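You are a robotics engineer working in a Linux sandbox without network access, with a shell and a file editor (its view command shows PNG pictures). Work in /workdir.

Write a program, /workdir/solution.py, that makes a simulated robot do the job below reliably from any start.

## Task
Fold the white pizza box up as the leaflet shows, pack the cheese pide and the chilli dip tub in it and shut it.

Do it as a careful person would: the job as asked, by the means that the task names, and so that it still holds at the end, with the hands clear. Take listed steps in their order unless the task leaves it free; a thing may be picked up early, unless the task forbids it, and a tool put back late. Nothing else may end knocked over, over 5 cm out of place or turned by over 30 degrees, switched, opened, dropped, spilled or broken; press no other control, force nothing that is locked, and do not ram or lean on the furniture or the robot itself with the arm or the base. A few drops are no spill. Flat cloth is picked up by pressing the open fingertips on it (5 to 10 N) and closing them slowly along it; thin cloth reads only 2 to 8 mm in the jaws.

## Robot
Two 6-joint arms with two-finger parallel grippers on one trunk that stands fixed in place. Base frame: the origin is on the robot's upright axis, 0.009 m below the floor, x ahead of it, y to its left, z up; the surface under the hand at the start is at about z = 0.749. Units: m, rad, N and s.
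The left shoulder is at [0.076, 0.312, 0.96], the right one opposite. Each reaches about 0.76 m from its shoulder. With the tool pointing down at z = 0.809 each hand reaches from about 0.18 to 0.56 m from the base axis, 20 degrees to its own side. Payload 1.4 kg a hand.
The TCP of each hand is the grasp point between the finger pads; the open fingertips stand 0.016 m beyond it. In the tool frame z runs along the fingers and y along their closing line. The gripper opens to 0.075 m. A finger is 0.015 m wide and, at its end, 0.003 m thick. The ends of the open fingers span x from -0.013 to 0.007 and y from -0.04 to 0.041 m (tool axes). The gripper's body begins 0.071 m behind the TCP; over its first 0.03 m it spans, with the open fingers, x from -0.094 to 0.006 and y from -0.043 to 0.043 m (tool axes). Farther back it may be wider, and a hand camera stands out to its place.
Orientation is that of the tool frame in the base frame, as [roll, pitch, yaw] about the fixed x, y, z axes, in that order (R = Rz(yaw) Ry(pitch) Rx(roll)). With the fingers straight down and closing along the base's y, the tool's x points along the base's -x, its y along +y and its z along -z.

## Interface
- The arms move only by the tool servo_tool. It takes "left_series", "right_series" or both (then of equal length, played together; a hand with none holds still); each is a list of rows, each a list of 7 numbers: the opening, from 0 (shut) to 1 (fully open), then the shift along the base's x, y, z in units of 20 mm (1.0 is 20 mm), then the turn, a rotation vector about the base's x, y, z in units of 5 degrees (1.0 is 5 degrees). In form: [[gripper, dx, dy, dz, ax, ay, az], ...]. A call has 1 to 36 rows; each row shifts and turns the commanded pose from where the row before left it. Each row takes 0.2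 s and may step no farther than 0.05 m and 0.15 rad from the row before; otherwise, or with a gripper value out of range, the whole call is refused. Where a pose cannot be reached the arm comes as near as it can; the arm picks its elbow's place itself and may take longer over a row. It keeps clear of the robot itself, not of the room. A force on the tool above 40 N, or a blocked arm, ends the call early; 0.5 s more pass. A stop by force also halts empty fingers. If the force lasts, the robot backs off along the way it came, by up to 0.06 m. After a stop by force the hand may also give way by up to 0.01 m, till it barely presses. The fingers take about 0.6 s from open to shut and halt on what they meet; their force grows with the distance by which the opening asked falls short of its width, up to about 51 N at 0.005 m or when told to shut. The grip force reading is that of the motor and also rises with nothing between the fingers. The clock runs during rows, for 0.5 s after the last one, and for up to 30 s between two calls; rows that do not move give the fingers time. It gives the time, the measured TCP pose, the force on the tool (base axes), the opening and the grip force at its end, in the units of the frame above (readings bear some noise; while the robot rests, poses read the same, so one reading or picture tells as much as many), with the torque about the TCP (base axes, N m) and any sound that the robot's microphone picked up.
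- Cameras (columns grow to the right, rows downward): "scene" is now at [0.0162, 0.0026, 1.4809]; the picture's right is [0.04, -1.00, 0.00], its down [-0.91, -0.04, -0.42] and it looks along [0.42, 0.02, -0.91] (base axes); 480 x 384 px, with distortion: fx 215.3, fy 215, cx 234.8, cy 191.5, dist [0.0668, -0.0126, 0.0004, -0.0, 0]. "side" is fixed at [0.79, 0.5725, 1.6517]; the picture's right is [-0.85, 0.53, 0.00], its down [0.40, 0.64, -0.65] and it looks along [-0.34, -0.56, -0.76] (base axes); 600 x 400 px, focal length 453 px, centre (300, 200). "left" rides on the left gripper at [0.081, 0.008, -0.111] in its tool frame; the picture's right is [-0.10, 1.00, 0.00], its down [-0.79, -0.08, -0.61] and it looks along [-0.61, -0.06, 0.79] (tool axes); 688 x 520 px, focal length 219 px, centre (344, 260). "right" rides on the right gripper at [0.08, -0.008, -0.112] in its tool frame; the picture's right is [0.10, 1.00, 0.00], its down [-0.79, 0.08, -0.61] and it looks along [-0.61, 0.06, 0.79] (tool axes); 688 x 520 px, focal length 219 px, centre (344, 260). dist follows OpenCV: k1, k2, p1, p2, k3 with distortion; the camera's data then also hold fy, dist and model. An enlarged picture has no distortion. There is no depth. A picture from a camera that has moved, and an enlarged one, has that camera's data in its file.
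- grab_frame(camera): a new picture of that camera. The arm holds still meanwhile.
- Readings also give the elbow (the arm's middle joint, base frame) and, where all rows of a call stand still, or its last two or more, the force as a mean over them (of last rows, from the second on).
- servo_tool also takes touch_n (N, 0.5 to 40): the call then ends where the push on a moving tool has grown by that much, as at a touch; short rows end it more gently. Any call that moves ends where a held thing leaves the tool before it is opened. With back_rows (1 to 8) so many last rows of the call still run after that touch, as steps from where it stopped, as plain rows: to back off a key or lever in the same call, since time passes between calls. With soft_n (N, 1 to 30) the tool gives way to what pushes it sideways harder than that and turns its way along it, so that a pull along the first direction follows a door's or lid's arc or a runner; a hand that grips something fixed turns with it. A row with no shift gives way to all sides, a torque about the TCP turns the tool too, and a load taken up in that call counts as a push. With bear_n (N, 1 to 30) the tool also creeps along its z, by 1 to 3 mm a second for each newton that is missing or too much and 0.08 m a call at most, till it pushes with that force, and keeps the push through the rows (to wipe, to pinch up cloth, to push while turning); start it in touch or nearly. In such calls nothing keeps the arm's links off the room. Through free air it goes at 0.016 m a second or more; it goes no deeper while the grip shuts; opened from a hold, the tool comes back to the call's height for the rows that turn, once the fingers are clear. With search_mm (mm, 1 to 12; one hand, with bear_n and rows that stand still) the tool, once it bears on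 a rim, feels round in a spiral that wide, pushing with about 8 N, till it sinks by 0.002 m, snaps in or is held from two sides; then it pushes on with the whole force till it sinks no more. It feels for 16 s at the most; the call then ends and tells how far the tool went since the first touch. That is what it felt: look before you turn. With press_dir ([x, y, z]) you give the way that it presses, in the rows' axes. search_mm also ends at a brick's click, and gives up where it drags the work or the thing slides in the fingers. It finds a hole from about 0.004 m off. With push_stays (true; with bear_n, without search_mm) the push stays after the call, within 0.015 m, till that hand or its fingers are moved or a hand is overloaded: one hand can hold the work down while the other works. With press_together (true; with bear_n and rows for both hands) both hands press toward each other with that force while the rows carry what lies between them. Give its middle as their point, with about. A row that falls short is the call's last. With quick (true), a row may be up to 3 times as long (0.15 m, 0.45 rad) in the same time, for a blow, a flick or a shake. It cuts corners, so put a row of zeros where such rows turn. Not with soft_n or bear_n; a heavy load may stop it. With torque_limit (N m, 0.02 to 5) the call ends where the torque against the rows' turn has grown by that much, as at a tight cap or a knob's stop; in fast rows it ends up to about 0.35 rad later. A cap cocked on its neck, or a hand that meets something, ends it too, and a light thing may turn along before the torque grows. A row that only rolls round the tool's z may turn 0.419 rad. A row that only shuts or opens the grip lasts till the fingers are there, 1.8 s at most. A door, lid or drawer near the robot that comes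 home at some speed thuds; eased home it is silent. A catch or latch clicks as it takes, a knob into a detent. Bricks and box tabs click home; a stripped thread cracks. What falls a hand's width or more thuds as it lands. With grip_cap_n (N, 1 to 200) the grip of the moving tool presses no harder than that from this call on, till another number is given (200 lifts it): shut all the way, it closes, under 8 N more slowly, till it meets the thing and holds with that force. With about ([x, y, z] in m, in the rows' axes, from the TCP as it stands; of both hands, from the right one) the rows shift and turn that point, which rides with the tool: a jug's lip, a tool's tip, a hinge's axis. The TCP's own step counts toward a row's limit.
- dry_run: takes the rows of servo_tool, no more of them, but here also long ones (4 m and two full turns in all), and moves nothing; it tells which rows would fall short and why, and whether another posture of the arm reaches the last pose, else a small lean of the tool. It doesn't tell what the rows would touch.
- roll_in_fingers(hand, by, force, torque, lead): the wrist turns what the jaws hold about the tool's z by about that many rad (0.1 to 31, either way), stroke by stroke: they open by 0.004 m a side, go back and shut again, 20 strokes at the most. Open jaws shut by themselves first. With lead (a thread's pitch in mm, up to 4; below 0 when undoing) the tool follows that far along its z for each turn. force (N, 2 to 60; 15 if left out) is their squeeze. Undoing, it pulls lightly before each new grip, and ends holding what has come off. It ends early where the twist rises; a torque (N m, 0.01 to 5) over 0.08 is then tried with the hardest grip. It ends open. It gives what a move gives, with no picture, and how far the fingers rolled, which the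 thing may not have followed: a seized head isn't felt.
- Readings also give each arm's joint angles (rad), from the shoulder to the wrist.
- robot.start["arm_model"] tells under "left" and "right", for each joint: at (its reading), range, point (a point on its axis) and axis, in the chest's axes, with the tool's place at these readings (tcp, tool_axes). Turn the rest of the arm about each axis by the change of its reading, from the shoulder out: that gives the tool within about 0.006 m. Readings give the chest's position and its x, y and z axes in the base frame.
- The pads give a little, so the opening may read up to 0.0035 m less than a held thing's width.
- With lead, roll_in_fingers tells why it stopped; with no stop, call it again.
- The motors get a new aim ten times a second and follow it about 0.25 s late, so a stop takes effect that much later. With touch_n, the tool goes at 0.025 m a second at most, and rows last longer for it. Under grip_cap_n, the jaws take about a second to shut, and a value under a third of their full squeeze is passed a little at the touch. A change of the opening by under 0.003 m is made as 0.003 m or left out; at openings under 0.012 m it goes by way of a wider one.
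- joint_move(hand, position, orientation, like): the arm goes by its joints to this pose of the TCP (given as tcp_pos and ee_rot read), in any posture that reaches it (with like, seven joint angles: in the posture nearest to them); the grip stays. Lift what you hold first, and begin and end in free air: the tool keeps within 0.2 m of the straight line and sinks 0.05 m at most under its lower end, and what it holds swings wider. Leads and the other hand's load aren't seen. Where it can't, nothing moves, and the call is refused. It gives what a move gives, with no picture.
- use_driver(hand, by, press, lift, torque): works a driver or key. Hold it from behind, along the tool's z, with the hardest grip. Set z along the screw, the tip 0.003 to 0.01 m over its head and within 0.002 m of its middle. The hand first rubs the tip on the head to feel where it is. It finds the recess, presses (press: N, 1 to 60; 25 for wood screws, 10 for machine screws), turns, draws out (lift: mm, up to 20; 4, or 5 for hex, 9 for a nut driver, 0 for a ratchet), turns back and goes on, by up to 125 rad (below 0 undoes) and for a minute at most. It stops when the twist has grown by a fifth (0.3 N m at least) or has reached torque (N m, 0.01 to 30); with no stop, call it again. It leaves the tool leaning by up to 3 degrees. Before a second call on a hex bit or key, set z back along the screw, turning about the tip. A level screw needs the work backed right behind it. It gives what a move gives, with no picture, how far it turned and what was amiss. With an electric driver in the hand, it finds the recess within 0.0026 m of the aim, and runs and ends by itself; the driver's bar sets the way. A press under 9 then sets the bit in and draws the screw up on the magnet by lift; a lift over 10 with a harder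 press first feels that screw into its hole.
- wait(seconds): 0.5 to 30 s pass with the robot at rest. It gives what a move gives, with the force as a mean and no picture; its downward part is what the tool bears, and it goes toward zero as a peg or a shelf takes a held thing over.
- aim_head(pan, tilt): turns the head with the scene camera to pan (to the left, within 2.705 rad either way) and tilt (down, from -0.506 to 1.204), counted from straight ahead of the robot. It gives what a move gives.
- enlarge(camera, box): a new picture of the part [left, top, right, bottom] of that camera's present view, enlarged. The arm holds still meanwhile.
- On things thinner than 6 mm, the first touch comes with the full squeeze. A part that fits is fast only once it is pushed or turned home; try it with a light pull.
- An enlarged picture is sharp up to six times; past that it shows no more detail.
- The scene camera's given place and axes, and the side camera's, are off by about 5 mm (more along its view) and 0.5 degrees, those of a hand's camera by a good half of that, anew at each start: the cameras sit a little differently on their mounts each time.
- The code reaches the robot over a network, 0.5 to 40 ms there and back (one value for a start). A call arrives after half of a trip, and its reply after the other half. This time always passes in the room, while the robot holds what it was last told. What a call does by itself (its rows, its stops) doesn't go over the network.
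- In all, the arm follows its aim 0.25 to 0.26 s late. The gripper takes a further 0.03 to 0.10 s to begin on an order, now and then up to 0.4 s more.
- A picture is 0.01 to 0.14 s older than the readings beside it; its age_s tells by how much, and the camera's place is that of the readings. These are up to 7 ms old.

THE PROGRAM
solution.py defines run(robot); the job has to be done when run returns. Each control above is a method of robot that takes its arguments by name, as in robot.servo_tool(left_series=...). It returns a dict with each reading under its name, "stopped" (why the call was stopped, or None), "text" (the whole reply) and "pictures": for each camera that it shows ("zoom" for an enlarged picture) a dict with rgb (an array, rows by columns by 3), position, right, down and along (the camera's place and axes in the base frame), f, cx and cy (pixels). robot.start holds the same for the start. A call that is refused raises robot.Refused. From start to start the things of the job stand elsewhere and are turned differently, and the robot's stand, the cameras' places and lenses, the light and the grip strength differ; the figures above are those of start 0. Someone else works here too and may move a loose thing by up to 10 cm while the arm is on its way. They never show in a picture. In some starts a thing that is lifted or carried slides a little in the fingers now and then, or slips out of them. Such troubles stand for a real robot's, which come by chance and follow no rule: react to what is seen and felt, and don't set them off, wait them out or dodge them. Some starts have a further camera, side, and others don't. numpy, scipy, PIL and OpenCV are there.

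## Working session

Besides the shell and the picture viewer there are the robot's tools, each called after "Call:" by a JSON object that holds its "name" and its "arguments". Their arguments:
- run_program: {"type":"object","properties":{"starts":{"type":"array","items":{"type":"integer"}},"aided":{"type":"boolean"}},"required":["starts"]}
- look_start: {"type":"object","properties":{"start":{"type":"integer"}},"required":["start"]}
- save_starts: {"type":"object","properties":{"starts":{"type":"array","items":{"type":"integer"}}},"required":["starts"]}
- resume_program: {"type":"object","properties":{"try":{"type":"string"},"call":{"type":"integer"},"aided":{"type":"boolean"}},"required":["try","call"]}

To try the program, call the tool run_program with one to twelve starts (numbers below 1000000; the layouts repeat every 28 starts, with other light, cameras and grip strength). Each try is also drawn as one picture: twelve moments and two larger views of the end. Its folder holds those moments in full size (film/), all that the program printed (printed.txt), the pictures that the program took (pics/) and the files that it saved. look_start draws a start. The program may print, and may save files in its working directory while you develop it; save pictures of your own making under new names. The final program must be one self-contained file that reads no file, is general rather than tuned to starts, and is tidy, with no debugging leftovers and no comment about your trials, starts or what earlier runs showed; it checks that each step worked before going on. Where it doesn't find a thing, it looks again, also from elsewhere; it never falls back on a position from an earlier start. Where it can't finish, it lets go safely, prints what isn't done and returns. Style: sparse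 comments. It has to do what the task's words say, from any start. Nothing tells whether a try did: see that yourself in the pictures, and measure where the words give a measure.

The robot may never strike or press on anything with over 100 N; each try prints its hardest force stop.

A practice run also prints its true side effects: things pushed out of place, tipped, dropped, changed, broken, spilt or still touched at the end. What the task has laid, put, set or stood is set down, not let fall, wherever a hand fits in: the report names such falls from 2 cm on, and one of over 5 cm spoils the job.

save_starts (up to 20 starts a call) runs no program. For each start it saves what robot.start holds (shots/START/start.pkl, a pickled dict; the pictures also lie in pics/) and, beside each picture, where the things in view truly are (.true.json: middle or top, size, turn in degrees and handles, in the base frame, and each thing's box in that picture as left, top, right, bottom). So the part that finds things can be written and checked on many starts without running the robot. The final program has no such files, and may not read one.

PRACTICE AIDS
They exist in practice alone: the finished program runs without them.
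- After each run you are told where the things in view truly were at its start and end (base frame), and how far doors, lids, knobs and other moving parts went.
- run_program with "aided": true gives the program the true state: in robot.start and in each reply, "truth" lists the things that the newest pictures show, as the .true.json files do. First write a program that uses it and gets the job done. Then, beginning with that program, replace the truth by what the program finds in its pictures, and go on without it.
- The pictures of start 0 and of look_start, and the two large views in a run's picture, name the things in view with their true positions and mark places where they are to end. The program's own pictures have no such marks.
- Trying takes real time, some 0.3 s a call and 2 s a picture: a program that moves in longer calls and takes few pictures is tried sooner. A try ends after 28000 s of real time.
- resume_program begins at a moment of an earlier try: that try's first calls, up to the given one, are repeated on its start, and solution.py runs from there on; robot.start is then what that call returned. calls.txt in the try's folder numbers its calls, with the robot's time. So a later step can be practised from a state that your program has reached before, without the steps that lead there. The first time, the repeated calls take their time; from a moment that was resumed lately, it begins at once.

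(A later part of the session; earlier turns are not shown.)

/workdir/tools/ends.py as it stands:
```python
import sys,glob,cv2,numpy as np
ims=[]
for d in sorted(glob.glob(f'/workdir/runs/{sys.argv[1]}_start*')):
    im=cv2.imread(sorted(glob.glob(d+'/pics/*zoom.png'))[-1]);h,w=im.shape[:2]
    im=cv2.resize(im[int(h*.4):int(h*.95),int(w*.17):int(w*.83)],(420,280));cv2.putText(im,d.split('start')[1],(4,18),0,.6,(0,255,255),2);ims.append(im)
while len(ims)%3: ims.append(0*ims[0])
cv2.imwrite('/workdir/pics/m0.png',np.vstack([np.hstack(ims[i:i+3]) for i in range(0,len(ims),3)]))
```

Call:
{"name": "run_program", "arguments": {"starts": [319,320,321,322,323,324,325,326,327,328,329,330]}}

```text
start 319: the program ran to its end; ended at 1011 s after 447 calls; force stops 0; side effects: none; picture: runs/089_start319/film.png
truly, at the start (base frame, m): white pizza box middle [0.381, -0.014, 0.742], turned -75.0 degrees; cheese pide middle [0.431, 0.243, 0.757], turned 15.0 degrees; white pizza box inside top [0.382, -0.013, 0.743], turned -75.0 degrees; chilli dip tub middle [0.248, -0.238, 0.756], turned -171.0 degrees; white pizza box left side middle [0.344, 0.126, 0.742], turned to 0.0 degrees (shut 90.0, open 0.0); white pizza box right front ear middle [0.323, -0.178, 0.742], turned to -0.0 degrees (shut 90.0, open 0.0); white pizza box left front ear middle [0.251, 0.101, 0.742], turned to -0.0 degrees (shut 90.0, open 0.0); white pizza box front wall middle [0.289, -0.037, 0.742], turned to -0.0 degrees (shut 90.0, open 0.0); white pizza box wall top middle [0.264, -0.044, 0.742], turned to -0.0 degrees (shut 90.0, open 0.0); white pizza box inner wall middle [0.24, -0.05, 0.742], turned to -0.0 degrees (shut 90.0, open 0.0); white pizza box right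 side middle [0.417, -0.153, 0.742], turned to 0.0 degrees (shut 90.0, open 0.0); white pizza box left back ear middle [0.435, 0.149, 0.742], turned to 0.0 degrees (shut 90.0, open 0.0); white pizza box back wall middle [0.472, 0.01, 0.742], turned to -0.0 degrees (shut 90.0, open 0.0); pide board middle [0.431, 0.243, 0.743], turned -73.0 degrees; white pizza box right back ear middle [0.507, -0.13, 0.742], turned to 0.0 degrees (shut 90.0, open 0.0); white pizza box left lid wing middle [0.527, 0.163, 0.742], turned to 0.0 degrees (shut 90.0, open 0.0)
truly, at the end (base frame, m): white pizza box middle [0.371, -0.004, 0.742], turned -91.0 degrees; cheese pide middle [0.364, 0.011, 0.754], turned -101.0 degrees; white pizza box inside top [0.373, -0.004, 0.743], turned -91.0 degrees; chilli dip tub middle [0.396, -0.076, 0.759], turned 148.0 degrees; pide board middle [0.431, 0.243, 0.743], turned -73.0 degrees
truly, parts that move: white pizza box left side turns from 90 (shut) to 0 (open) degrees: 0 at the start, 0 to 146.6 on the way, 89.6 at the end; white pizza box right front ear turns from 90 (shut) to 0 (open) degrees: -0 at the start, -68.5 to 158.3 on the way, 89.6 at the end; white pizza box left front ear turns from 90 (shut) to 0 (open) degrees: -0 at the start, -27.9 to 152.9 on the way, 89.6 at the end; white pizza box front wall turns from 90 (shut) to 0 (open) degrees: -0 at the start, -0 to 91.5 on the way, 89.3 at the end; white pizza box wall top turns from 90 (shut) to 0 (open) degrees: -0 at the start, -0 to 97.8 on the way, 88 at the end; white pizza box inner wall turns from 90 (shut) to 0 (open) degrees: -0 at the start, -0 to 110.4 on the way, 91.1 at the end; white pizza box right side turns from 90 (shut) to 0 (open) degrees: 0 at the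 start, 0 to 157.7 on the way, 90.3 at the end; white pizza box left back ear turns from 90 (shut) to 0 (open) degrees: 0 at the start, -27.9 to 152.5 on the way, 90 at the end
The box is folded, packed and shut.

start 320: the program ran to its end; ended at 964 s after 433 calls; force stops 0; side effects: none; picture: runs/089_start320/film.png
truly, at the start (base frame, m): white pizza box middle [0.321, 0.065, 0.744], turned -123.0 degrees; cheese pide middle [0.357, 0.358, 0.76], turned 1.0 degrees; white pizza box inside top [0.323, 0.064, 0.746], turned -123.0 degrees; chilli dip tub middle [0.396, -0.276, 0.759], turned 99.0 degrees; white pizza box right back ear middle [0.32, -0.107, 0.744], turned to 0.0 degrees (shut 90.0, open 0.0); white pizza box right side middle [0.242, -0.056, 0.744], turned to 0.0 degrees (shut 90.0, open 0.0); white pizza box right lid wing middle [0.403, -0.15, 0.744], turned to 0.0 degrees (shut 90.0, open 0.0); white pizza box back wall middle [0.4, 0.013, 0.744], turned to -0.0 degrees (shut 90.0, open 0.0); white pizza box lid middle [0.474, -0.036, 0.744], turned to -0.0 degrees (shut 90.0, open 0.0); white pizza box right front ear middle [0.161, -0.002, 0.744], turned to -0.0 degrees (shut 90.0, open 0.0); white pizza box left front ear middle [0.32, 0.238, 0.744], turned to -0.0 degrees (shut 90.0, open 0.0); white pizza box wall top middle [0.221, 0.131, 0.744], turned to -0.0 degrees (shut 90.0, open 0.0); white pizza box front wall middle [0.243, 0.117, 0.744], turned to -0.0 degrees (shut 90.0, open 0.0); white pizza box inner wall middle [0.2, 0.145, 0.744], turned to -0.0 degrees (shut 90.0, open 0.0); white pizza box lid flap middle [0.545, -0.083, 0.744], turned to 0.0 degrees (shut 90.0, open 0.0); white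 pizza box left side middle [0.401, 0.185, 0.744], turned to 0.0 degrees (shut 90.0, open 0.0)
truly, at the end (base frame, m): white pizza box middle [0.38, 0.0, 0.744], turned -92.0 degrees; cheese pide middle [0.379, 0.011, 0.757], turned -98.0 degrees; white pizza box inside top [0.382, -0.001, 0.746], turned -92.0 degrees; chilli dip tub middle [0.41, -0.074, 0.762], turned 97.0 degrees; pide board middle [0.357, 0.358, 0.746], turned -87.0 degrees
truly, parts that move: white pizza box right back ear turns from 90 (shut) to 0 (open) degrees: 0 at the start, -68.3 to 148 on the way, 89.4 at the end; white pizza box right side turns from 90 (shut) to 0 (open) degrees: 0 at the start, 0 to 157.7 on the way, 90.2 at the end; white pizza box right lid wing turns from 90 (shut) to 0 (open) degrees: 0 at the start, 0 to 147.2 on the way, 87.8 at the end; white pizza box back wall turns from 90 (shut) to 0 (open) degrees: -0 at the start, -0.9 to 90.5 on the way, 87.6 at the end; white pizza box lid turns from 90 (shut) to 0 (open) degrees: -0 at the start, -0.3 to 95.3 on the way, 95.2 at the end; white pizza box right front ear turns from 90 (shut) to 0 (open) degrees: -0 at the start, -68.4 to 158.1 on the way, 89.6 at the end; white pizza box left front ear turns from 90 (shut) to 0 (open) degrees: -0 at the start, -28.2 to 152.7 on the way, 89.6 at the end; white pizza box wall top turns from 90 (shut) to 0 (open) degrees: -0 at the start, -0 to 98.3 on the way, 89.4 at the end
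The box is folded, packed and shut.

start 321: the program ran to its end; ended at 1017 s after 452 calls; force stops 0; side effects: none; picture: runs/089_start321/film.png
truly, at the start (base frame, m): white pizza box middle [0.422, 0.026, 0.739], turned -95.0 degrees; cheese pide middle [0.441, 0.344, 0.755], turned 36.0 degrees; white pizza box inside top [0.423, 0.026, 0.741], turned -95.0 degrees; chilli dip tub middle [0.448, -0.213, 0.754], turned -39.0 degrees; white pizza box right front ear middle [0.312, -0.109, 0.739], turned to -0.0 degrees (shut 90.0, open 0.0); white pizza box front wall middle [0.328, 0.035, 0.739], turned to -0.0 degrees (shut 90.0, open 0.0); white pizza box right side middle [0.408, -0.118, 0.739], turned to 0.0 degrees (shut 90.0, open 0.0); white pizza box wall top middle [0.302, 0.037, 0.739], turned to -0.0 degrees (shut 90.0, open 0.0); white pizza box inner wall middle [0.277, 0.039, 0.739], turned to -0.0 degrees (shut 90.0, open 0.0); white pizza box right back ear middle [0.502, -0.126, 0.739], turned to 0.0 degrees (shut 90.0, open 0.0); white pizza box back wall middle [0.515, 0.017, 0.739], turned to -0.0 degrees (shut 90.0, open 0.0); white pizza box left front ear middle [0.338, 0.178, 0.739], turned to -0.0 degrees (shut 90.0, open 0.0); white pizza box left side middle [0.435, 0.17, 0.739], turned to 0.0 degrees (shut 90.0, open 0.0); pide board middle [0.441, 0.344, 0.741], turned -52.0 degrees; white pizza box right lid wing middle [0.595, -0.124, 0.739], turned to 0.0 degrees (shut 90.0, open 0.0); white pizza box lid middle [0.604, 0.009, 0.739], turned to -0.0 degrees (shut 90.0, open 0.0)
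truly, at the end (base frame, m): white pizza box middle [0.377, -0.005, 0.739], turned -92.0 degrees; cheese pide middle [0.376, 0.007, 0.752], turned -99.0 degrees; white pizza box inside top [0.379, -0.005, 0.741], turned -92.0 degrees; chilli dip tub middle [0.406, -0.076, 0.757], turned -42.0 degrees; pide board middle [0.441, 0.345, 0.741], turned -52.0 degrees
truly, parts that move: white pizza box right front ear turns from 90 (shut) to 0 (open) degrees: -0 at the start, -52.9 to 153 on the way, 89.6 at the end; white pizza box front wall turns from 90 (shut) to 0 (open) degrees: -0 at the start, -0 to 91.1 on the way, 89.3 at the end; white pizza box right side turns from 90 (shut) to 0 (open) degrees: 0 at the start, 0 to 153.2 on the way, 89.7 at the end; white pizza box wall top turns from 90 (shut) to 0 (open) degrees: -0 at the start, -0 to 97.6 on the way, 89.2 at the end; white pizza box inner wall turns from 90 (shut) to 0 (open) degrees: -0 at the start, -0 to 109.1 on the way, 89.9 at the end; white pizza box right back ear turns from 90 (shut) to 0 (open) degrees: 0 at the start, -52.9 to 154.7 on the way, 89.4 at the end; white pizza box back wall turns from 90 (shut) to 0 (open) degrees: -0 at the start, -0.8 to 90.5 on the way, 87.5 at the end; white pizza box left front ear turns from 90 (shut) to 0 (open) degrees: -0 at the start, -40.6 to 152.7 on the way, 89.6 at the end
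The box is folded, packed and shut.

start 322: the program ran to its end; ended at 1172 s after 512 calls; force stops 0; side effects: none; picture: runs/089_start322/film.png
truly, at the start (base frame, m): white pizza box middle [0.499, 0.091, 0.734], turned 115.0 degrees; cheese pide middle [0.469, 0.42, 0.749], turned -165.0 degrees; white pizza box inside top [0.498, 0.09, 0.735], turned 115.0 degrees; chilli dip tub middle [0.342, -0.26, 0.748], turned -60.0 degrees; white pizza box lid flap middle [0.257, -0.024, 0.734], turned to 0.0 degrees (shut 90.0, open 0.0); white pizza box lid middle [0.334, 0.012, 0.734], turned to 0.0 degrees (shut 90.0, open 0.0); white pizza box left lid wing middle [0.389, -0.11, 0.734], turned to 0.0 degrees (shut 90.0, open 0.0); white pizza box right lid wing middle [0.274, 0.132, 0.734], turned to 0.0 degrees (shut 90.0, open 0.0); white pizza box right back ear middle [0.353, 0.18, 0.734], turned to 0.0 degrees (shut 90.0, open 0.0); white pizza box back wall middle [0.414, 0.05, 0.734], turned to -0.0 degrees (shut 90.0, open 0.0); white pizza box left back ear middle [0.477, -0.079, 0.734], turned to 0.0 degrees (shut 90.0, open 0.0); white pizza box right side middle [0.438, 0.221, 0.734], turned to 0.0 degrees (shut 90.0, open 0.0); white pizza box left side middle [0.561, -0.04, 0.734], turned to 0.0 degrees (shut 90.0, open 0.0); white pizza box right front ear middle [0.525, 0.262, 0.734], turned to -0.0 degrees (shut 90.0, open 0.0); white pizza box front wall middle [0.585, 0.131, 0.734], turned to -0.0 degrees (shut 90.0, open 0.0); pide board middle [0.469, 0.42, 0.735], turned 107.0 degrees
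truly, at the end (base frame, m): white pizza box middle [0.376, 0.001, 0.734], turned -91.0 degrees; cheese pide middle [0.366, 0.007, 0.746], turned 81.0 degrees; white pizza box inside top [0.378, 0.001, 0.735], turned -91.0 degrees; chilli dip tub middle [0.402, -0.072, 0.751], turned -40.0 degrees; pide board middle [0.469, 0.419, 0.735], turned 107.0 degrees
truly, parts that move: white pizza box lid flap turns from 90 (shut) to 0 (open) degrees: 0 at the start, -17.1 to 128 on the way, 87.3 at the end; white pizza box lid turns from 90 (shut) to 0 (open) degrees: 0 at the start, -0.3 to 92.9 on the way, 92.1 at the end; white pizza box left lid wing turns from 90 (shut) to 0 (open) degrees: 0 at the start, 0 to 146.3 on the way, 87.6 at the end; white pizza box right lid wing turns from 90 (shut) to 0 (open) degrees: 0 at the start, 0 to 146.6 on the way, 87.6 at the end; white pizza box right back ear turns from 90 (shut) to 0 (open) degrees: 0 at the start, -26.3 to 148.2 on the way, 89.3 at the end; white pizza box back wall turns from 90 (shut) to 0 (open) degrees: -0 at the start, -0.9 to 90.5 on the way, 90 at the end; white pizza box left back ear turns from 90 (shut) to 0 (open) degrees: 0 at the start, -71.9 to 148.4 on the way, 87.9 at the end; white pizza box right side turns from 90 (shut) to 0 (open) degrees: 0 at the start, 0 to 145.5 on the way, 89.5 at the end
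Trouble (shut the box): the right hand is held up
The box is folded, packed and shut.

start 323: the program ran to its end; ended at 964 s after 434 calls; force stops 0; side effects: none; picture: runs/089_start323/film.png
truly, at the start (base frame, m): white pizza box middle [0.379, -0.096, 0.743], turned -96.0 degrees; cheese pide middle [0.403, 0.286, 0.758], turned -130.0 degrees; white pizza box inside top [0.381, -0.096, 0.744], turned -96.0 degrees; chilli dip tub middle [0.488, -0.338, 0.757], turned 66.0 degrees; white pizza box left front ear middle [0.297, 0.057, 0.743], turned to -0.0 degrees (shut 90.0, open 0.0); white pizza box left side middle [0.394, 0.048, 0.743], turned to 0.0 degrees (shut 90.0, open 0.0); white pizza box left back ear middle [0.487, 0.038, 0.743], turned to 0.0 degrees (shut 90.0, open 0.0); pide board middle [0.403, 0.286, 0.744], turned 142.0 degrees; white pizza box front wall middle [0.286, -0.087, 0.743], turned to -0.0 degrees (shut 90.0, open 0.0); white pizza box wall top middle [0.26, -0.084, 0.743], turned to -0.0 degrees (shut 90.0, open 0.0); white pizza box inner wall middle [0.235, -0.081, 0.743], turned to -0.0 degrees (shut 90.0, open 0.0); white pizza box back wall middle [0.473, -0.105, 0.743], turned to -0.0 degrees (shut 90.0, open 0.0); white pizza box left lid wing middle [0.578, 0.019, 0.743], turned to 0.0 degrees (shut 90.0, open 0.0); white pizza box right front ear middle [0.269, -0.23, 0.743], turned to -0.0 degrees (shut 90.0, open 0.0); white pizza box right side middle [0.365, -0.239, 0.743], turned to 0.0 degrees (shut 90.0, open 0.0); white pizza box lid middle [0.562, -0.114, 0.743], turned to -0.0 degrees (shut 90.0, open 0.0)
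truly, at the end (base frame, m): white pizza box middle [0.379, 0.009, 0.743], turned -92.0 degrees; cheese pide middle [0.377, 0.018, 0.755], turned 83.0 degrees; white pizza box inside top [0.38, 0.009, 0.744], turned -92.0 degrees; chilli dip tub middle [0.408, -0.063, 0.76], turned 64.0 degrees; pide board middle [0.403, 0.286, 0.744], turned 142.0 degrees
truly, parts that move: white pizza box left front ear turns from 90 (shut) to 0 (open) degrees: -0 at the start, -26.6 to 153.2 on the way, 89.6 at the end; white pizza box left side turns from 90 (shut) to 0 (open) degrees: 0 at the start, 0 to 145.6 on the way, 89.6 at the end; white pizza box left back ear turns from 90 (shut) to 0 (open) degrees: 0 at the start, -26.6 to 154.8 on the way, 91 at the end; white pizza box front wall turns from 90 (shut) to 0 (open) degrees: -0 at the start, -0 to 91.4 on the way, 89.3 at the end; white pizza box wall top turns from 90 (shut) to 0 (open) degrees: -0 at the start, -0 to 97.2 on the way, 87.7 at the end; white pizza box inner wall turns from 90 (shut) to 0 (open) degrees: -0 at the start, -0 to 110.1 on the way, 91.4 at the end; white pizza box back wall turns from 90 (shut) to 0 (open) degrees: -0 at the start, -0.9 to 90.2 on the way, 88.5 at the end; white pizza box left lid wing turns from 90 (shut) to 0 (open) degrees: 0 at the start, 0 to 150.2 on the way, 89.3 at the end
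The box is folded, packed and shut.

start 324: the program ran to its end; ended at 1068 s after 473 calls; force stops 0; side effects: none; picture: runs/089_start324/film.png
truly, at the start (base frame, m): white pizza box middle [0.383, 0.071, 0.745], turned 105.0 degrees; cheese pide middle [0.424, 0.549, 0.76], turned -39.0 degrees; white pizza box inside top [0.381, 0.071, 0.746], turned 105.0 degrees; chilli dip tub middle [0.374, -0.157, 0.759], turned -125.0 degrees; white pizza box left lid wing middle [0.238, -0.106, 0.745], turned to 0.0 degrees (shut 90.0, open 0.0); white pizza box lid middle [0.206, 0.024, 0.745], turned to -0.0 degrees (shut 90.0, open 0.0); white pizza box left back ear middle [0.329, -0.092, 0.745], turned to 0.0 degrees (shut 90.0, open 0.0); white pizza box back wall middle [0.292, 0.047, 0.745], turned to -0.0 degrees (shut 90.0, open 0.0); white pizza box right back ear middle [0.256, 0.186, 0.745], turned to 0.0 degrees (shut 90.0, open 0.0); white pizza box right side middle [0.346, 0.21, 0.745], turned to 0.0 degrees (shut 90.0, open 0.0); white pizza box lid flap middle [0.124, 0.002, 0.745], turned to -0.0 degrees (shut 90.0, open 0.0); white pizza box left side middle [0.42, -0.068, 0.745], turned to 0.0 degrees (shut 90.0, open 0.0); white pizza box right front ear middle [0.44, 0.235, 0.745], turned to 0.0 degrees (shut 90.0, open 0.0); white pizza box right lid wing middle [0.169, 0.153, 0.745], turned to 0.0 degrees (shut 90.0, open 0.0); white pizza box front wall middle [0.474, 0.095, 0.745], turned to -0.0 degrees (shut 90.0, open 0.0); white pizza box left front ear middle [0.514, -0.043, 0.745], turned to -0.0 degrees (shut 90.0, open 0.0)
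truly, at the end (base frame, m): white pizza box middle [0.38, 0.008, 0.745], turned -91.0 degrees; cheese pide middle [0.372, 0.024, 0.757], turned -102.0 degrees; white pizza box inside top [0.382, 0.008, 0.746], turned -91.0 degrees; chilli dip tub middle [0.411, -0.06, 0.762], turned -115.0 degrees; pide board middle [0.424, 0.549, 0.746], turned -127.0 degrees
truly, parts that move: white pizza box left lid wing turns from 90 (shut) to 0 (open) degrees: 0 at the start, 0 to 148.4 on the way, 88.3 at the end; white pizza box lid turns from 90 (shut) to 0 (open) degrees: -0 at the start, -1 to 95.3 on the way, 95.3 at the end; white pizza box left back ear turns from 90 (shut) to 0 (open) degrees: 0 at the start, -57 to 156.6 on the way, 91.8 at the end; white pizza box back wall turns from 90 (shut) to 0 (open) degrees: -0 at the start, -0.9 to 90.5 on the way, 87.6 at the end; white pizza box right back ear turns from 90 (shut) to 0 (open) degrees: 0 at the start, -28.2 to 148.2 on the way, 89.4 at the end; white pizza box right side turns from 90 (shut) to 0 (open) degrees: 0 at the start, 0 to 146.7 on the way, 89.7 at the end; white pizza box lid flap turns from 90 (shut) to 0 (open) degrees: -0 at the start, -12.8 to 127.7 on the way, 84.3 at the end; white pizza box left side turns from 90 (shut) to 0 (open) degrees: 0 at the start, 0 to 154.4 on the way, 90.2 at the end
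Trouble (fold the left wing): the arm stopped short: out of reach
The box is folded, packed and shut.

start 325: the program ran to its end; ended at 914 s after 413 calls; force stops 0; side effects: none; picture: runs/089_start325/film.png
truly, at the start (base frame, m): white pizza box middle [0.427, -0.083, 0.744], turned -63.0 degrees; cheese pide middle [0.558, 0.336, 0.759], turned -56.0 degrees; white pizza box inside top [0.429, -0.082, 0.745], turned -63.0 degrees; chilli dip tub middle [0.545, -0.308, 0.758], turned 168.0 degrees; white pizza box right front ear middle [0.407, -0.255, 0.744], turned to -0.0 degrees (shut 90.0, open 0.0); pide board middle [0.558, 0.336, 0.745], turned -144.0 degrees; white pizza box inner wall middle [0.298, -0.149, 0.744], turned to 0.0 degrees (shut 90.0, open 0.0); white pizza box wall top middle [0.32, -0.138, 0.744], turned to -0.0 degrees (shut 90.0, open 0.0); white pizza box right side middle [0.493, -0.211, 0.744], turned to 0.0 degrees (shut 90.0, open 0.0)
truly, at the end (base frame, m): white pizza box middle [0.377, -0.004, 0.744], turned -93.0 degrees; cheese pide middle [0.368, 0.008, 0.756], turned -102.0 degrees; white pizza box inside top [0.379, -0.004, 0.745], turned -93.0 degrees; chilli dip tub middle [0.404, -0.071, 0.761], turned -110.0 degrees
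truly, parts that move: white pizza box right front ear turns from 90 (shut) to 0 (open) degrees: -0 at the start, -27.9 to 152.8 on the way, 89.6 at the end; white pizza box inner wall turns from 90 (shut) to 0 (open) degrees: 0 at the start, 0 to 109.8 on the way, 91.5 at the end; white pizza box wall top turns from 90 (shut) to 0 (open) degrees: -0 at the start, -0 to 96.5 on the way, 87.6 at the end; white pizza box right side turns from 90 (shut) to 0 (open) degrees: 0 at the start, 0 to 146.4 on the way, 89.8 at the end; white pizza box left side turns from 90 (shut) to 0 (open) degrees: 0 at the start, 0 to 143.6 on the way, 89.5 at the end; white pizza box left back ear turns from 90 (shut) to 0 (open) degrees: 0 at the start, -21.2 to 147.9 on the way, 86.7 at the end; white pizza box back wall turns from 90 (shut) to 0 (open) degrees: -0 at the start, -1 to 90.5 on the way, 89.3 at the end; white pizza box left front ear turns from 90 (shut) to 0 (open) degrees: -0 at the start, -21.2 to 152.7 on the way, 89.6 at the end
The box is folded, packed and shut.

start 326: the program ran to its end; ended at 1002 s after 446 calls; force stops 0; side effects: none; picture: runs/089_start326/film.png
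truly, at the start (base frame, m): white pizza box middle [0.411, 0.117, 0.751], turned -95.0 degrees; cheese pide middle [0.512, 0.446, 0.766], turned 29.0 degrees; white pizza box inside top [0.413, 0.117, 0.752], turned -95.0 degrees; chilli dip tub middle [0.343, -0.12, 0.765], turned 70.0 degrees; white pizza box right front ear middle [0.303, -0.019, 0.751], turned to -0.0 degrees (shut 90.0, open 0.0); white pizza box right side middle [0.4, -0.027, 0.751], turned to 0.0 degrees (shut 90.0, open 0.0); white pizza box wall top middle [0.292, 0.127, 0.751], turned to -0.0 degrees (shut 90.0, open 0.0); white pizza box inner wall middle [0.266, 0.129, 0.751], turned to -0.0 degrees (shut 90.0, open 0.0); white pizza box front wall middle [0.317, 0.125, 0.751], turned to -0.0 degrees (shut 90.0, open 0.0); white pizza box right back ear middle [0.493, -0.034, 0.751], turned to 0.0 degrees (shut 90.0, open 0.0); white pizza box back wall middle [0.505, 0.109, 0.751], turned to -0.0 degrees (shut 90.0, open 0.0); white pizza box left front ear middle [0.327, 0.269, 0.751], turned to -0.0 degrees (shut 90.0, open 0.0); white pizza box right lid wing middle [0.586, -0.032, 0.751], turned to 0.0 degrees (shut 90.0, open 0.0); pide board middle [0.512, 0.446, 0.752], turned -59.0 degrees; white pizza box left side middle [0.423, 0.261, 0.751], turned to 0.0 degrees (shut 90.0, open 0.0); white pizza box lid middle [0.594, 0.102, 0.751], turned to -0.0 degrees (shut 90.0, open 0.0)
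truly, at the end (base frame, m): white pizza box middle [0.372, -0.003, 0.751], turned -93.0 degrees; cheese pide middle [0.368, 0.001, 0.763], turned -100.0 degrees; white pizza box inside top [0.373, -0.003, 0.752], turned -93.0 degrees; chilli dip tub middle [0.399, -0.073, 0.768], turned -23.0 degrees; pide board middle [0.512, 0.446, 0.752], turned -59.0 degrees
truly, parts that move: white pizza box right front ear turns from 90 (shut) to 0 (open) degrees: -0 at the start, -27.9 to 153.3 on the way, 89.6 at the end; white pizza box right side turns from 90 (shut) to 0 (open) degrees: 0 at the start, 0 to 146.4 on the way, 90.2 at the end; white pizza box wall top turns from 90 (shut) to 0 (open) degrees: -0 at the start, -0 to 97.5 on the way, 88.5 at the end; white pizza box inner wall turns from 90 (shut) to 0 (open) degrees: -0 at the start, -0 to 110 on the way, 90.6 at the end; white pizza box front wall turns from 90 (shut) to 0 (open) degrees: -0 at the start, -0 to 91.3 on the way, 89.3 at the end; white pizza box right back ear turns from 90 (shut) to 0 (open) degrees: 0 at the start, -27.9 to 153.1 on the way, 89.4 at the end; white pizza box back wall turns from 90 (shut) to 0 (open) degrees: -0 at the start, -0.9 to 90.6 on the way, 88.7 at the end; white pizza box left front ear turns from 90 (shut) to 0 (open) degrees: -0 at the start, -22.3 to 152.6 on the way, 89.6 at the end
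The box is folded, packed and shut.

start 327: the program ran to its end; ended at 945 s after 420 calls; force stops 0; side effects: none; picture: runs/089_start327/film.png
truly, at the start (base frame, m): white pizza box middle [0.42, 0.006, 0.741], turned -110.0 degrees; cheese pide middle [0.479, 0.305, 0.757], turned -33.0 degrees; white pizza box inside top [0.422, 0.005, 0.743], turned -110.0 degrees; chilli dip tub middle [0.444, -0.301, 0.756], turned -154.0 degrees; white pizza box right front ear middle [0.281, -0.097, 0.741], turned to -0.0 degrees (shut 90.0, open 0.0); white pizza box right side middle [0.372, -0.13, 0.741], turned to 0.0 degrees (shut 90.0, open 0.0); white pizza box front wall middle [0.331, 0.038, 0.741], turned to -0.0 degrees (shut 90.0, open 0.0); white pizza box right back ear middle [0.46, -0.161, 0.741], turned to 0.0 degrees (shut 90.0, open 0.0); white pizza box wall top middle [0.307, 0.046, 0.741], turned to -0.0 degrees (shut 90.0, open 0.0); white pizza box inner wall middle [0.283, 0.055, 0.741], turned to -0.0 degrees (shut 90.0, open 0.0); white pizza box back wall middle [0.509, -0.026, 0.741], turned to -0.0 degrees (shut 90.0, open 0.0); white pizza box right lid wing middle [0.551, -0.183, 0.741], turned to 0.0 degrees (shut 90.0, open 0.0); pide board middle [0.479, 0.305, 0.743], turned -121.0 degrees; white pizza box lid middle [0.593, -0.056, 0.741], turned to -0.0 degrees (shut 90.0, open 0.0); white pizza box left front ear middle [0.377, 0.174, 0.741], turned to -0.0 degrees (shut 90.0, open 0.0); white pizza box left side middle [0.469, 0.142, 0.741], turned to 0.0 degrees (shut 90.0, open 0.0)
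truly, at the end (base frame, m): white pizza box middle [0.385, -0.001, 0.741], turned -92.0 degrees; cheese pide middle [0.382, 0.008, 0.754], turned -98.0 degrees; white pizza box inside top [0.386, -0.001, 0.743], turned -92.0 degrees; chilli dip tub middle [0.416, -0.073, 0.759], turned -156.0 degrees; pide board middle [0.479, 0.305, 0.743], turned -121.0 degrees
truly, parts that move: white pizza box right front ear turns from 90 (shut) to 0 (open) degrees: -0 at the start, -27.9 to 153.4 on the way, 89.6 at the end; white pizza box right side turns from 90 (shut) to 0 (open) degrees: 0 at the start, 0 to 146.6 on the way, 89.9 at the end; white pizza box front wall turns from 90 (shut) to 0 (open) degrees: -0 at the start, -0 to 91.5 on the way, 89.4 at the end; white pizza box right back ear turns from 90 (shut) to 0 (open) degrees: 0 at the start, -27.9 to 154.7 on the way, 89.4 at the end; white pizza box wall top turns from 90 (shut) to 0 (open) degrees: -0 at the start, -0 to 97.9 on the way, 86.3 at the end; white pizza box inner wall turns from 90 (shut) to 0 (open) degrees: -0 at the start, -0 to 110.4 on the way, 92.8 at the end; white pizza box back wall turns from 90 (shut) to 0 (open) degrees: -0 at the start, -0.8 to 90.5 on the way, 89.3 at the end; white pizza box right lid wing turns from 90 (shut) to 0 (open) degrees: 0 at the start, 0 to 147.9 on the way, 87.8 at the end
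The box is folded, packed and shut.

start 328: the program ran to its end; ended at 1018 s after 455 calls; force stops 0; side effects: none; picture: runs/089_start328/film.png
truly, at the start (base frame, m): white pizza box middle [0.525, 0.017, 0.738], turned 71.0 degrees; cheese pide middle [0.669, 0.385, 0.754], turned 71.0 degrees; white pizza box inside top [0.523, 0.017, 0.74], turned 71.0 degrees; chilli dip tub middle [0.523, -0.296, 0.753], turned 176.0 degrees; white pizza box right lid wing middle [0.394, 0.205, 0.738], turned to 0.0 degrees (shut 90.0, open 0.0)
truly, at the end (base frame, m): white pizza box middle [0.38, -0.013, 0.738], turned -92.0 degrees; cheese pide middle [0.37, 0.0, 0.751], turned -101.0 degrees; white pizza box inside top [0.381, -0.013, 0.74], turned -92.0 degrees; chilli dip tub middle [0.404, -0.083, 0.756], turned -167.0 degrees
truly, parts that move: white pizza box right lid wing turns from 90 (shut) to 0 (open) degrees: 0 at the start, 0 to 149 on the way, 88.6 at the end; white pizza box lid turns from 90 (shut) to 0 (open) degrees: 0 at the start, -0.7 to 95 on the way, 95 at the end; white pizza box back wall turns from 90 (shut) to 0 (open) degrees: -0 at the start, -0.9 to 90.5 on the way, 87.9 at the end; white pizza box right back ear turns from 90 (shut) to 0 (open) degrees: 0 at the start, -34.6 to 151.4 on the way, 89.5 at the end; white pizza box lid flap turns from 90 (shut) to 0 (open) degrees: 0 at the start, -13.9 to 128.5 on the way, 84.7 at the end; white pizza box right side turns from 90 (shut) to 0 (open) degrees: 0 at the start, 0 to 148.2 on the way, 90.8 at the end; white pizza box left lid wing turns from 90 (shut) to 0 (open) degrees: 0 at the start, 0 to 148.4 on the way, 88.1 at the end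; white pizza box left back ear turns from 90 (shut) to 0 (open) degrees: 0 at the start, -27.9 to 148 on the way, 86.7 at the end
Trouble (fold the right front ear): no way for the hand within reach
Trouble (fold the right front ear): no way for the hand within reach
The box is folded, packed and shut.

start 329: the program ran to its end; ended at 1056 s after 457 calls; force stops 0; side effects: none; picture: runs/089_start329/film.png
truly, at the start (base frame, m): white pizza box middle [0.422, -0.096, 0.737], turned -102.0 degrees; cheese pide middle [0.508, 0.236, 0.753], turned 167.0 degrees; white pizza box inside top [0.424, -0.097, 0.739], turned -102.0 degrees; chilli dip tub middle [0.372, -0.317, 0.752], turned -107.0 degrees; white pizza box right front ear middle [0.297, -0.216, 0.737], turned to -0.0 degrees (shut 90.0, open 0.0); white pizza box left front ear middle [0.359, 0.065, 0.737], turned to -0.0 degrees (shut 90.0, open 0.0); white pizza box right side middle [0.391, -0.237, 0.737], turned to 0.0 degrees (shut 90.0, open 0.0); white pizza box left side middle [0.453, 0.044, 0.737], turned to 0.0 degrees (shut 90.0, open 0.0); white pizza box wall top middle [0.305, -0.07, 0.737], turned to -0.0 degrees (shut 90.0, open 0.0); white pizza box inner wall middle [0.28, -0.065, 0.737], turned to -0.0 degrees (shut 90.0, open 0.0); white pizza box front wall middle [0.33, -0.076, 0.737], turned to -0.0 degrees (shut 90.0, open 0.0); white pizza box right back ear middle [0.483, -0.257, 0.737], turned to 0.0 degrees (shut 90.0, open 0.0); white pizza box left back ear middle [0.545, 0.024, 0.737], turned to 0.0 degrees (shut 90.0, open 0.0); white pizza box back wall middle [0.514, -0.117, 0.737], turned to -0.0 degrees (shut 90.0, open 0.0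); pide board middle [0.508, 0.236, 0.739], turned 79.0 degrees; white pizza box right lid wing middle [0.575, -0.267, 0.737], turned to 0.0 degrees (shut 90.0, open 0.0)
truly, at the end (base frame, m): white pizza box middle [0.375, 0.006, 0.737], turned -93.0 degrees; cheese pide middle [0.37, 0.014, 0.75], turned 80.0 degrees; white pizza box inside top [0.376, 0.006, 0.739], turned -93.0 degrees; chilli dip tub middle [0.403, -0.064, 0.755], turned -110.0 degrees
truly, parts that move: white pizza box right front ear turns from 90 (shut) to 0 (open) degrees: -0 at the start, -71.8 to 158.2 on the way, 89.6 at the end; white pizza box left front ear turns from 90 (shut) to 0 (open) degrees: -0 at the start, -23.1 to 152.3 on the way, 89.6 at the end; white pizza box right side turns from 90 (shut) to 0 (open) degrees: 0 at the start, 0 to 158.6 on the way, 90 at the end; white pizza box left side turns from 90 (shut) to 0 (open) degrees: 0 at the start, 0 to 144.3 on the way, 91 at the end; white pizza box wall top turns from 90 (shut) to 0 (open) degrees: -0 at the start, -0 to 96.6 on the way, 87.6 at the end; white pizza box inner wall turns from 90 (shut) to 0 (open) degrees: -0 at the start, -0 to 110 on the way, 91.5 at the end; white pizza box front wall turns from 90 (shut) to 0 (open) degrees: -0 at the start, -0 to 90.8 on the way, 89.4 at the end; white pizza box right back ear turns from 90 (shut) to 0 (open) degrees: 0 at the start, -71.8 to 156.8 on the way, 89.4 at the end
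The box is folded, packed and shut.

start 330: the program ran to its end; ended at 964 s after 432 calls; force stops 0; side effects: none; picture: runs/089_start330/film.png
truly, at the start (base frame, m): white pizza box middle [0.436, -0.026, 0.743], turned -110.0 degrees; cheese pide middle [0.458, 0.376, 0.759], turned -125.0 degrees; white pizza box inside top [0.438, -0.027, 0.745], turned -110.0 degrees; chilli dip tub middle [0.398, -0.252, 0.758], turned -40.0 degrees; white pizza box right front ear middle [0.297, -0.13, 0.743], turned to -0.0 degrees (shut 90.0, open 0.0); white pizza box right side middle [0.388, -0.162, 0.743], turned to 0.0 degrees (shut 90.0, open 0.0); white pizza box front wall middle [0.347, 0.005, 0.743], turned to -0.0 degrees (shut 90.0, open 0.0); white pizza box wall top middle [0.323, 0.014, 0.743], turned to -0.0 degrees (shut 90.0, open 0.0); white pizza box inner wall middle [0.299, 0.022, 0.743], turned to -0.0 degrees (shut 90.0, open 0.0); white pizza box left front ear middle [0.393, 0.142, 0.743], turned to -0.0 degrees (shut 90.0, open 0.0); white pizza box right back ear middle [0.476, -0.193, 0.743], turned to 0.0 degrees (shut 90.0, open 0.0); white pizza box back wall middle [0.525, -0.058, 0.743], turned to -0.0 degrees (shut 90.0, open 0.0); white pizza box left side middle [0.484, 0.11, 0.743], turned to 0.0 degrees (shut 90.0, open 0.0); white pizza box right lid wing middle [0.567, -0.215, 0.743], turned to 0.0 degrees (shut 90.0, open 0.0); white pizza box lid middle [0.609, -0.088, 0.743], turned to -0.0 degrees (shut 90.0, open 0.0); white pizza box left back ear middle [0.573, 0.078, 0.743], turned to 0.0 degrees (shut 90.0, open 0.0)
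truly, at the end (base frame, m): white pizza box middle [0.364, 0.009, 0.743], turned -92.0 degrees; cheese pide middle [0.362, 0.017, 0.756], turned 82.0 degrees; white pizza box inside top [0.365, 0.009, 0.745], turned -92.0 degrees; chilli dip tub middle [0.394, -0.062, 0.761], turned -41.0 degrees; pide board middle [0.458, 0.376, 0.745], turned 147.0 degrees
truly, parts that move: white pizza box right front ear turns from 90 (shut) to 0 (open) degrees: -0 at the start, -29.5 to 153.4 on the way, 89.6 at the end; white pizza box right side turns from 90 (shut) to 0 (open) degrees: 0 at the start, 0 to 147 on the way, 89.7 at the end; white pizza box front wall turns from 90 (shut) to 0 (open) degrees: -0 at the start, -0 to 91.4 on the way, 89.4 at the end; white pizza box wall top turns from 90 (shut) to 0 (open) degrees: -0 at the start, -0 to 96.7 on the way, 85.2 at the end; white pizza box inner wall turns from 90 (shut) to 0 (open) degrees: -0 at the start, -0 to 109.2 on the way, 93.9 at the end; white pizza box left front ear turns from 90 (shut) to 0 (open) degrees: -0 at the start, -27.9 to 153.1 on the way, 89.6 at the end; white pizza box right back ear turns from 90 (shut) to 0 (open) degrees: 0 at the start, -29.4 to 147.6 on the way, 89.4 at the end; white pizza box back wall turns from 90 (shut) to 0 (open) degrees: -0 at the start, -0.8 to 90.1 on the way, 88.5 at the end
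The box is folded, packed and shut.
```

```bash
cd /workdir && cp solution.py old/final_089.py && cp -r src old/src_089 && python3 tools/ends.py 089; cat src/80_run.py; grep -n "ear" src/70_job.py | head -60; cat tools/env.py
```

```text
class Packer(Job):
    """Takes the steps in their order, checks each one, and tries it again if need be."""

    def recover(self):
        """Take the push off, let go, and draw both hands back."""
        orders = {}
        for hand in self.hands:
            T = hand.chain(hand.q)[0]
            steps = np.outer([0, 0, 0, 0, 0.02, 0.04, 0.06], unit(EZ - T[:3, 2])) * (norm(hand.aim - hand.home) > 0.1)
            aims = np.clip(hand.solve(frame(T[:3, :3], T[:3, 3] + steps))[0], *(hand.limits + [0.03, -0.03]).T)
            orders[hand] = (aims, np.full(len(aims), min(hand.gap + 0.02, MM * OPEN)))
        for move in (lambda: self.send(orders), lambda: self.park(self.room(), self.left), lambda: self.park(self.room())):
            with suppress(Failed, self.robot.Refused):
                move()

    def achieve(self, task, action, check=None, tries=3):
        self.task = task
        for attempt in range(tries):
            try:
                action(attempt)
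                done = True
            except (Failed, ValueError, self.robot.Refused) as trouble:
                oops()  #dev
                print("Trouble (%s): %s" % (task, trouble))
                done = False
                self.recover()
            if check and check(attempt) or not check and done:
                checkpoint(self, task)  #dev
                return
            if self.box and not check:
                self.look()
            log("AGAIN", task)  #dev
        raise Failed("it did not work in %d tries" % tries)

    def fold(self, name, action, least, **ranges):
        self.achieve("fold the " + name, action, lambda attempt: self.look(**ranges)[name] > least - attempt ** 2, 4)

    def rolled(self, attempt):
        if self.front_stands():
            return self.clicks or attempt == 2
        self.look(front=(0, 75))

    def lid_view(self):
        self.park(self.room())
        return self.close_up(np.vstack([self.box.folded({"back": a, "lid": a - 20}).cloud() for a in (30, 60)]), 20)

    def look_at_lid(self):
        self.box = find_lid(self.lid_view(), self.box)
        compare(self, Fit(self.box, 0, 0, 0), self.wide)  #dev

    def stays_shut(self):
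        view = self.lid_view()
        shut, match = find_shut(view, self.box)
        log("   shut?", match)  #dev
        if match < 0.8 or self.spot(PIDE, view, self.box.centre) is not None:
            return self.look_at_lid()
        self.box = shut
        return lies_flat(view, shut)

    def shut_again(self, attempt):
        """Shut the lid; from the second time on, first crease a flattened flap, spread the sides and set the box straight."""
        if self.box["back"] + self.box["lid"] > 150:
            return self.press_down(self.right, (30, -40, 46), 12)
        if attempt and self.box["flap"] < 60:
            self.shift_box()
            self.fold_flap(130)
            self.look_at_lid()
        if attempt:
            self.spread_sides()
            self.shift_box(1.6)
        self.shut()

    def work(self):
        self.achieve("find the flat box", lambda _: self.first_look())
        self.achieve("find the box with the hands", lambda _: self.calibrate())
        self.achieve("lay the box ready", lambda _: self.place_blank())
        for hand in (self.right, self.left):
            side, front, back = (sided(hand.side, name) for name in ("side", "front ear", "back ear"))
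            self.fold(side, lambda n: self.fold_side(hand, 145 + 3 * n), 80, **{side: (0, 120), front: (-48, 6), back: (-48, 6)})
        for hand, (end, least) in product((self.right, self.left), (("front", 80), ("back", 85))):
            side, ear = sided(hand.side, "side"), sided(hand.side, end + " ear")
            self.fold(ear, lambda n: self.fold_ear(hand, end, 154 + 5 * n), least, **{side: (60, 110), ear: (-48, 140)})
        self.fold("front", lambda _: self.raise_wall("front", 92), 26, front=(0, 90), back=(-2, 14))
        self.achieve("roll the front wall over the ears", lambda _: self.roll_front(), self.rolled)
        self.fold("back", lambda n: self.raise_wall("back", 60 + 5 * n), 15, back=(0, 90))
        self.achieve("move the box within reach", lambda _: self.shift_box())
        self.fold("back", lambda _: self.lift_back(), 36, back=(5, 70))
        for hand in (self.right, self.left):
            wing = sided(hand.side, "wing")
            self.fold(wing, lambda n: self.fold_wing(hand, 152 + 3 * n), 85.5, back=(10, 70), **{wing: (-10, 110)})
        self.fold("flap", lambda _: self.fold_flap(130), 62, back=(10, 70), flap=(-10, 110))
        self.achieve("move the box within reach", lambda _: self.shift_box(1.6))
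        for thing in (PIDE, TUB):
            self.achieve("pack the " + thing.name, lambda _: self.pack(thing), tries=5)
        self.achieve("shut the box", self.shut_again, lambda _: self.stays_shut(), 4)
47:    """Where the finger bears on the inner wall when that is bent so far from the front wall."""
84:        """A pose for the blank, lid away from the robot, that both hands reach and that is clear of other things."""
96:        """Poses that take the blank to the goal, clear of other things and on the table."""
101:        short = wrap(bearing(goal[:3, 0]) - self.box.yaw)
142:            self.clear_tub(way)
144:            log("  goal", goal[:2, 3], deg(bearing(goal[:3, 0])), "miss", (miss[:2] * 1000).round(), deg(miss[5]).round())  #dev
194:            self.places[thing] = level(seen[:3, 3], bearing(expected[:3, 0]) + spin)
218:    def clear_tub(self, way):
237:        """Turn a pide that lies far off and crosswise toward the hand, without lifting it clear."""
241:            across = wrap(2 * (bearing(pose[:3, 0]) - bearing(way))) / 2
244:            self.carry(PIDE, [level(pose[:3, 3] - 0.02 * unit(way), bearing(way) + across / 3 + a) for a in (0, np.pi)], 12)
339:    def ear_paths(self, hand, end, goal):
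340:        """Pinch an ear and turn it about its crease; the paths that get nearest to the goal come first."""
341:        box, name, way = self.box.seen_from(hand.side), "right %s ear" % end, 1 if end == "back" else -1
367:    def fold_ear(self, hand, end, angle):
368:        room = self.room(without=[sided(hand.side, end + " ear")])
369:        work = room.best(self.ear_paths(hand, end, angle), touching=0.04, enough=0.003)
423:        """Roll the inner wall over the ears, and squeeze it upright."""
484:            path.to(point, attitude(90, out, 0, hand.side * deg(bearing(move[:3, 0]))), part="slide", speed=50).to()
498:        log("  shift to", goal[:2, 3], deg(bearing(goal[:3, 0])))  #dev
import pickle,json,glob,time,sys,os
for f in sorted(glob.glob('/workdir/src/*.py')): exec(compile(open(f).read(),f,'exec'))
np.set_printoptions(precision=2,suppress=True,linewidth=170)
def truth(s):
    T={}
    for f in glob.glob(f'/workdir/shots/{s}/pics/*.true.json'):
        for t in json.load(open(f))['things']: T[t['name']]=t
    return T
def start(s): return pickle.load(open(f'/workdir/shots/{s}/start.pkl','rb'))
def pic(f):
    p=json.load(open(f[:-4]+'.json'));p['rgb']=cv2.imread(f)[...,::-1].copy();return p
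def draw(view,box,k=2):
    im=cv2.resize((view.rgb-8).clip(0,255).astype(np.uint8),None,fx=k,fy=k)
    for u in view.project(box.outline(view.eye)[1])*k: cv2.circle(im,tuple(int(x) for x in u),1,(255,0,0),-1)
    return im
def save(ims,cols=2,f='/workdir/pics/m0.png'):
    h=max(i.shape[0] for i in ims);w=max(i.shape[1] for i in ims);M=np.zeros((h*-(-len(ims)//cols),w*cols,3),np.uint8)
    for k,i in enumerate(ims): M[k//cols*h:,k%cols*w:][:i.shape[0],:i.shape[1]]=i
    cv2.imwrite(f,M[...,::-1])
def loadjob(f):
    os.makedirs('/tmp/fk',exist_ok=True);f=os.path.abspath(glob.glob(f)[0]);os.chdir('/tmp/fk');exec(open('/workdir/dev/dev.py').read(),globals());os.chdir('/workdir')
    class R:
        def grab_frame(s,camera): return {'pictures':{camera:s.p}}
        def enlarge(s,camera,box): return {'pictures':{'zoom':s.p}}
    return unpack(R(),f)
```

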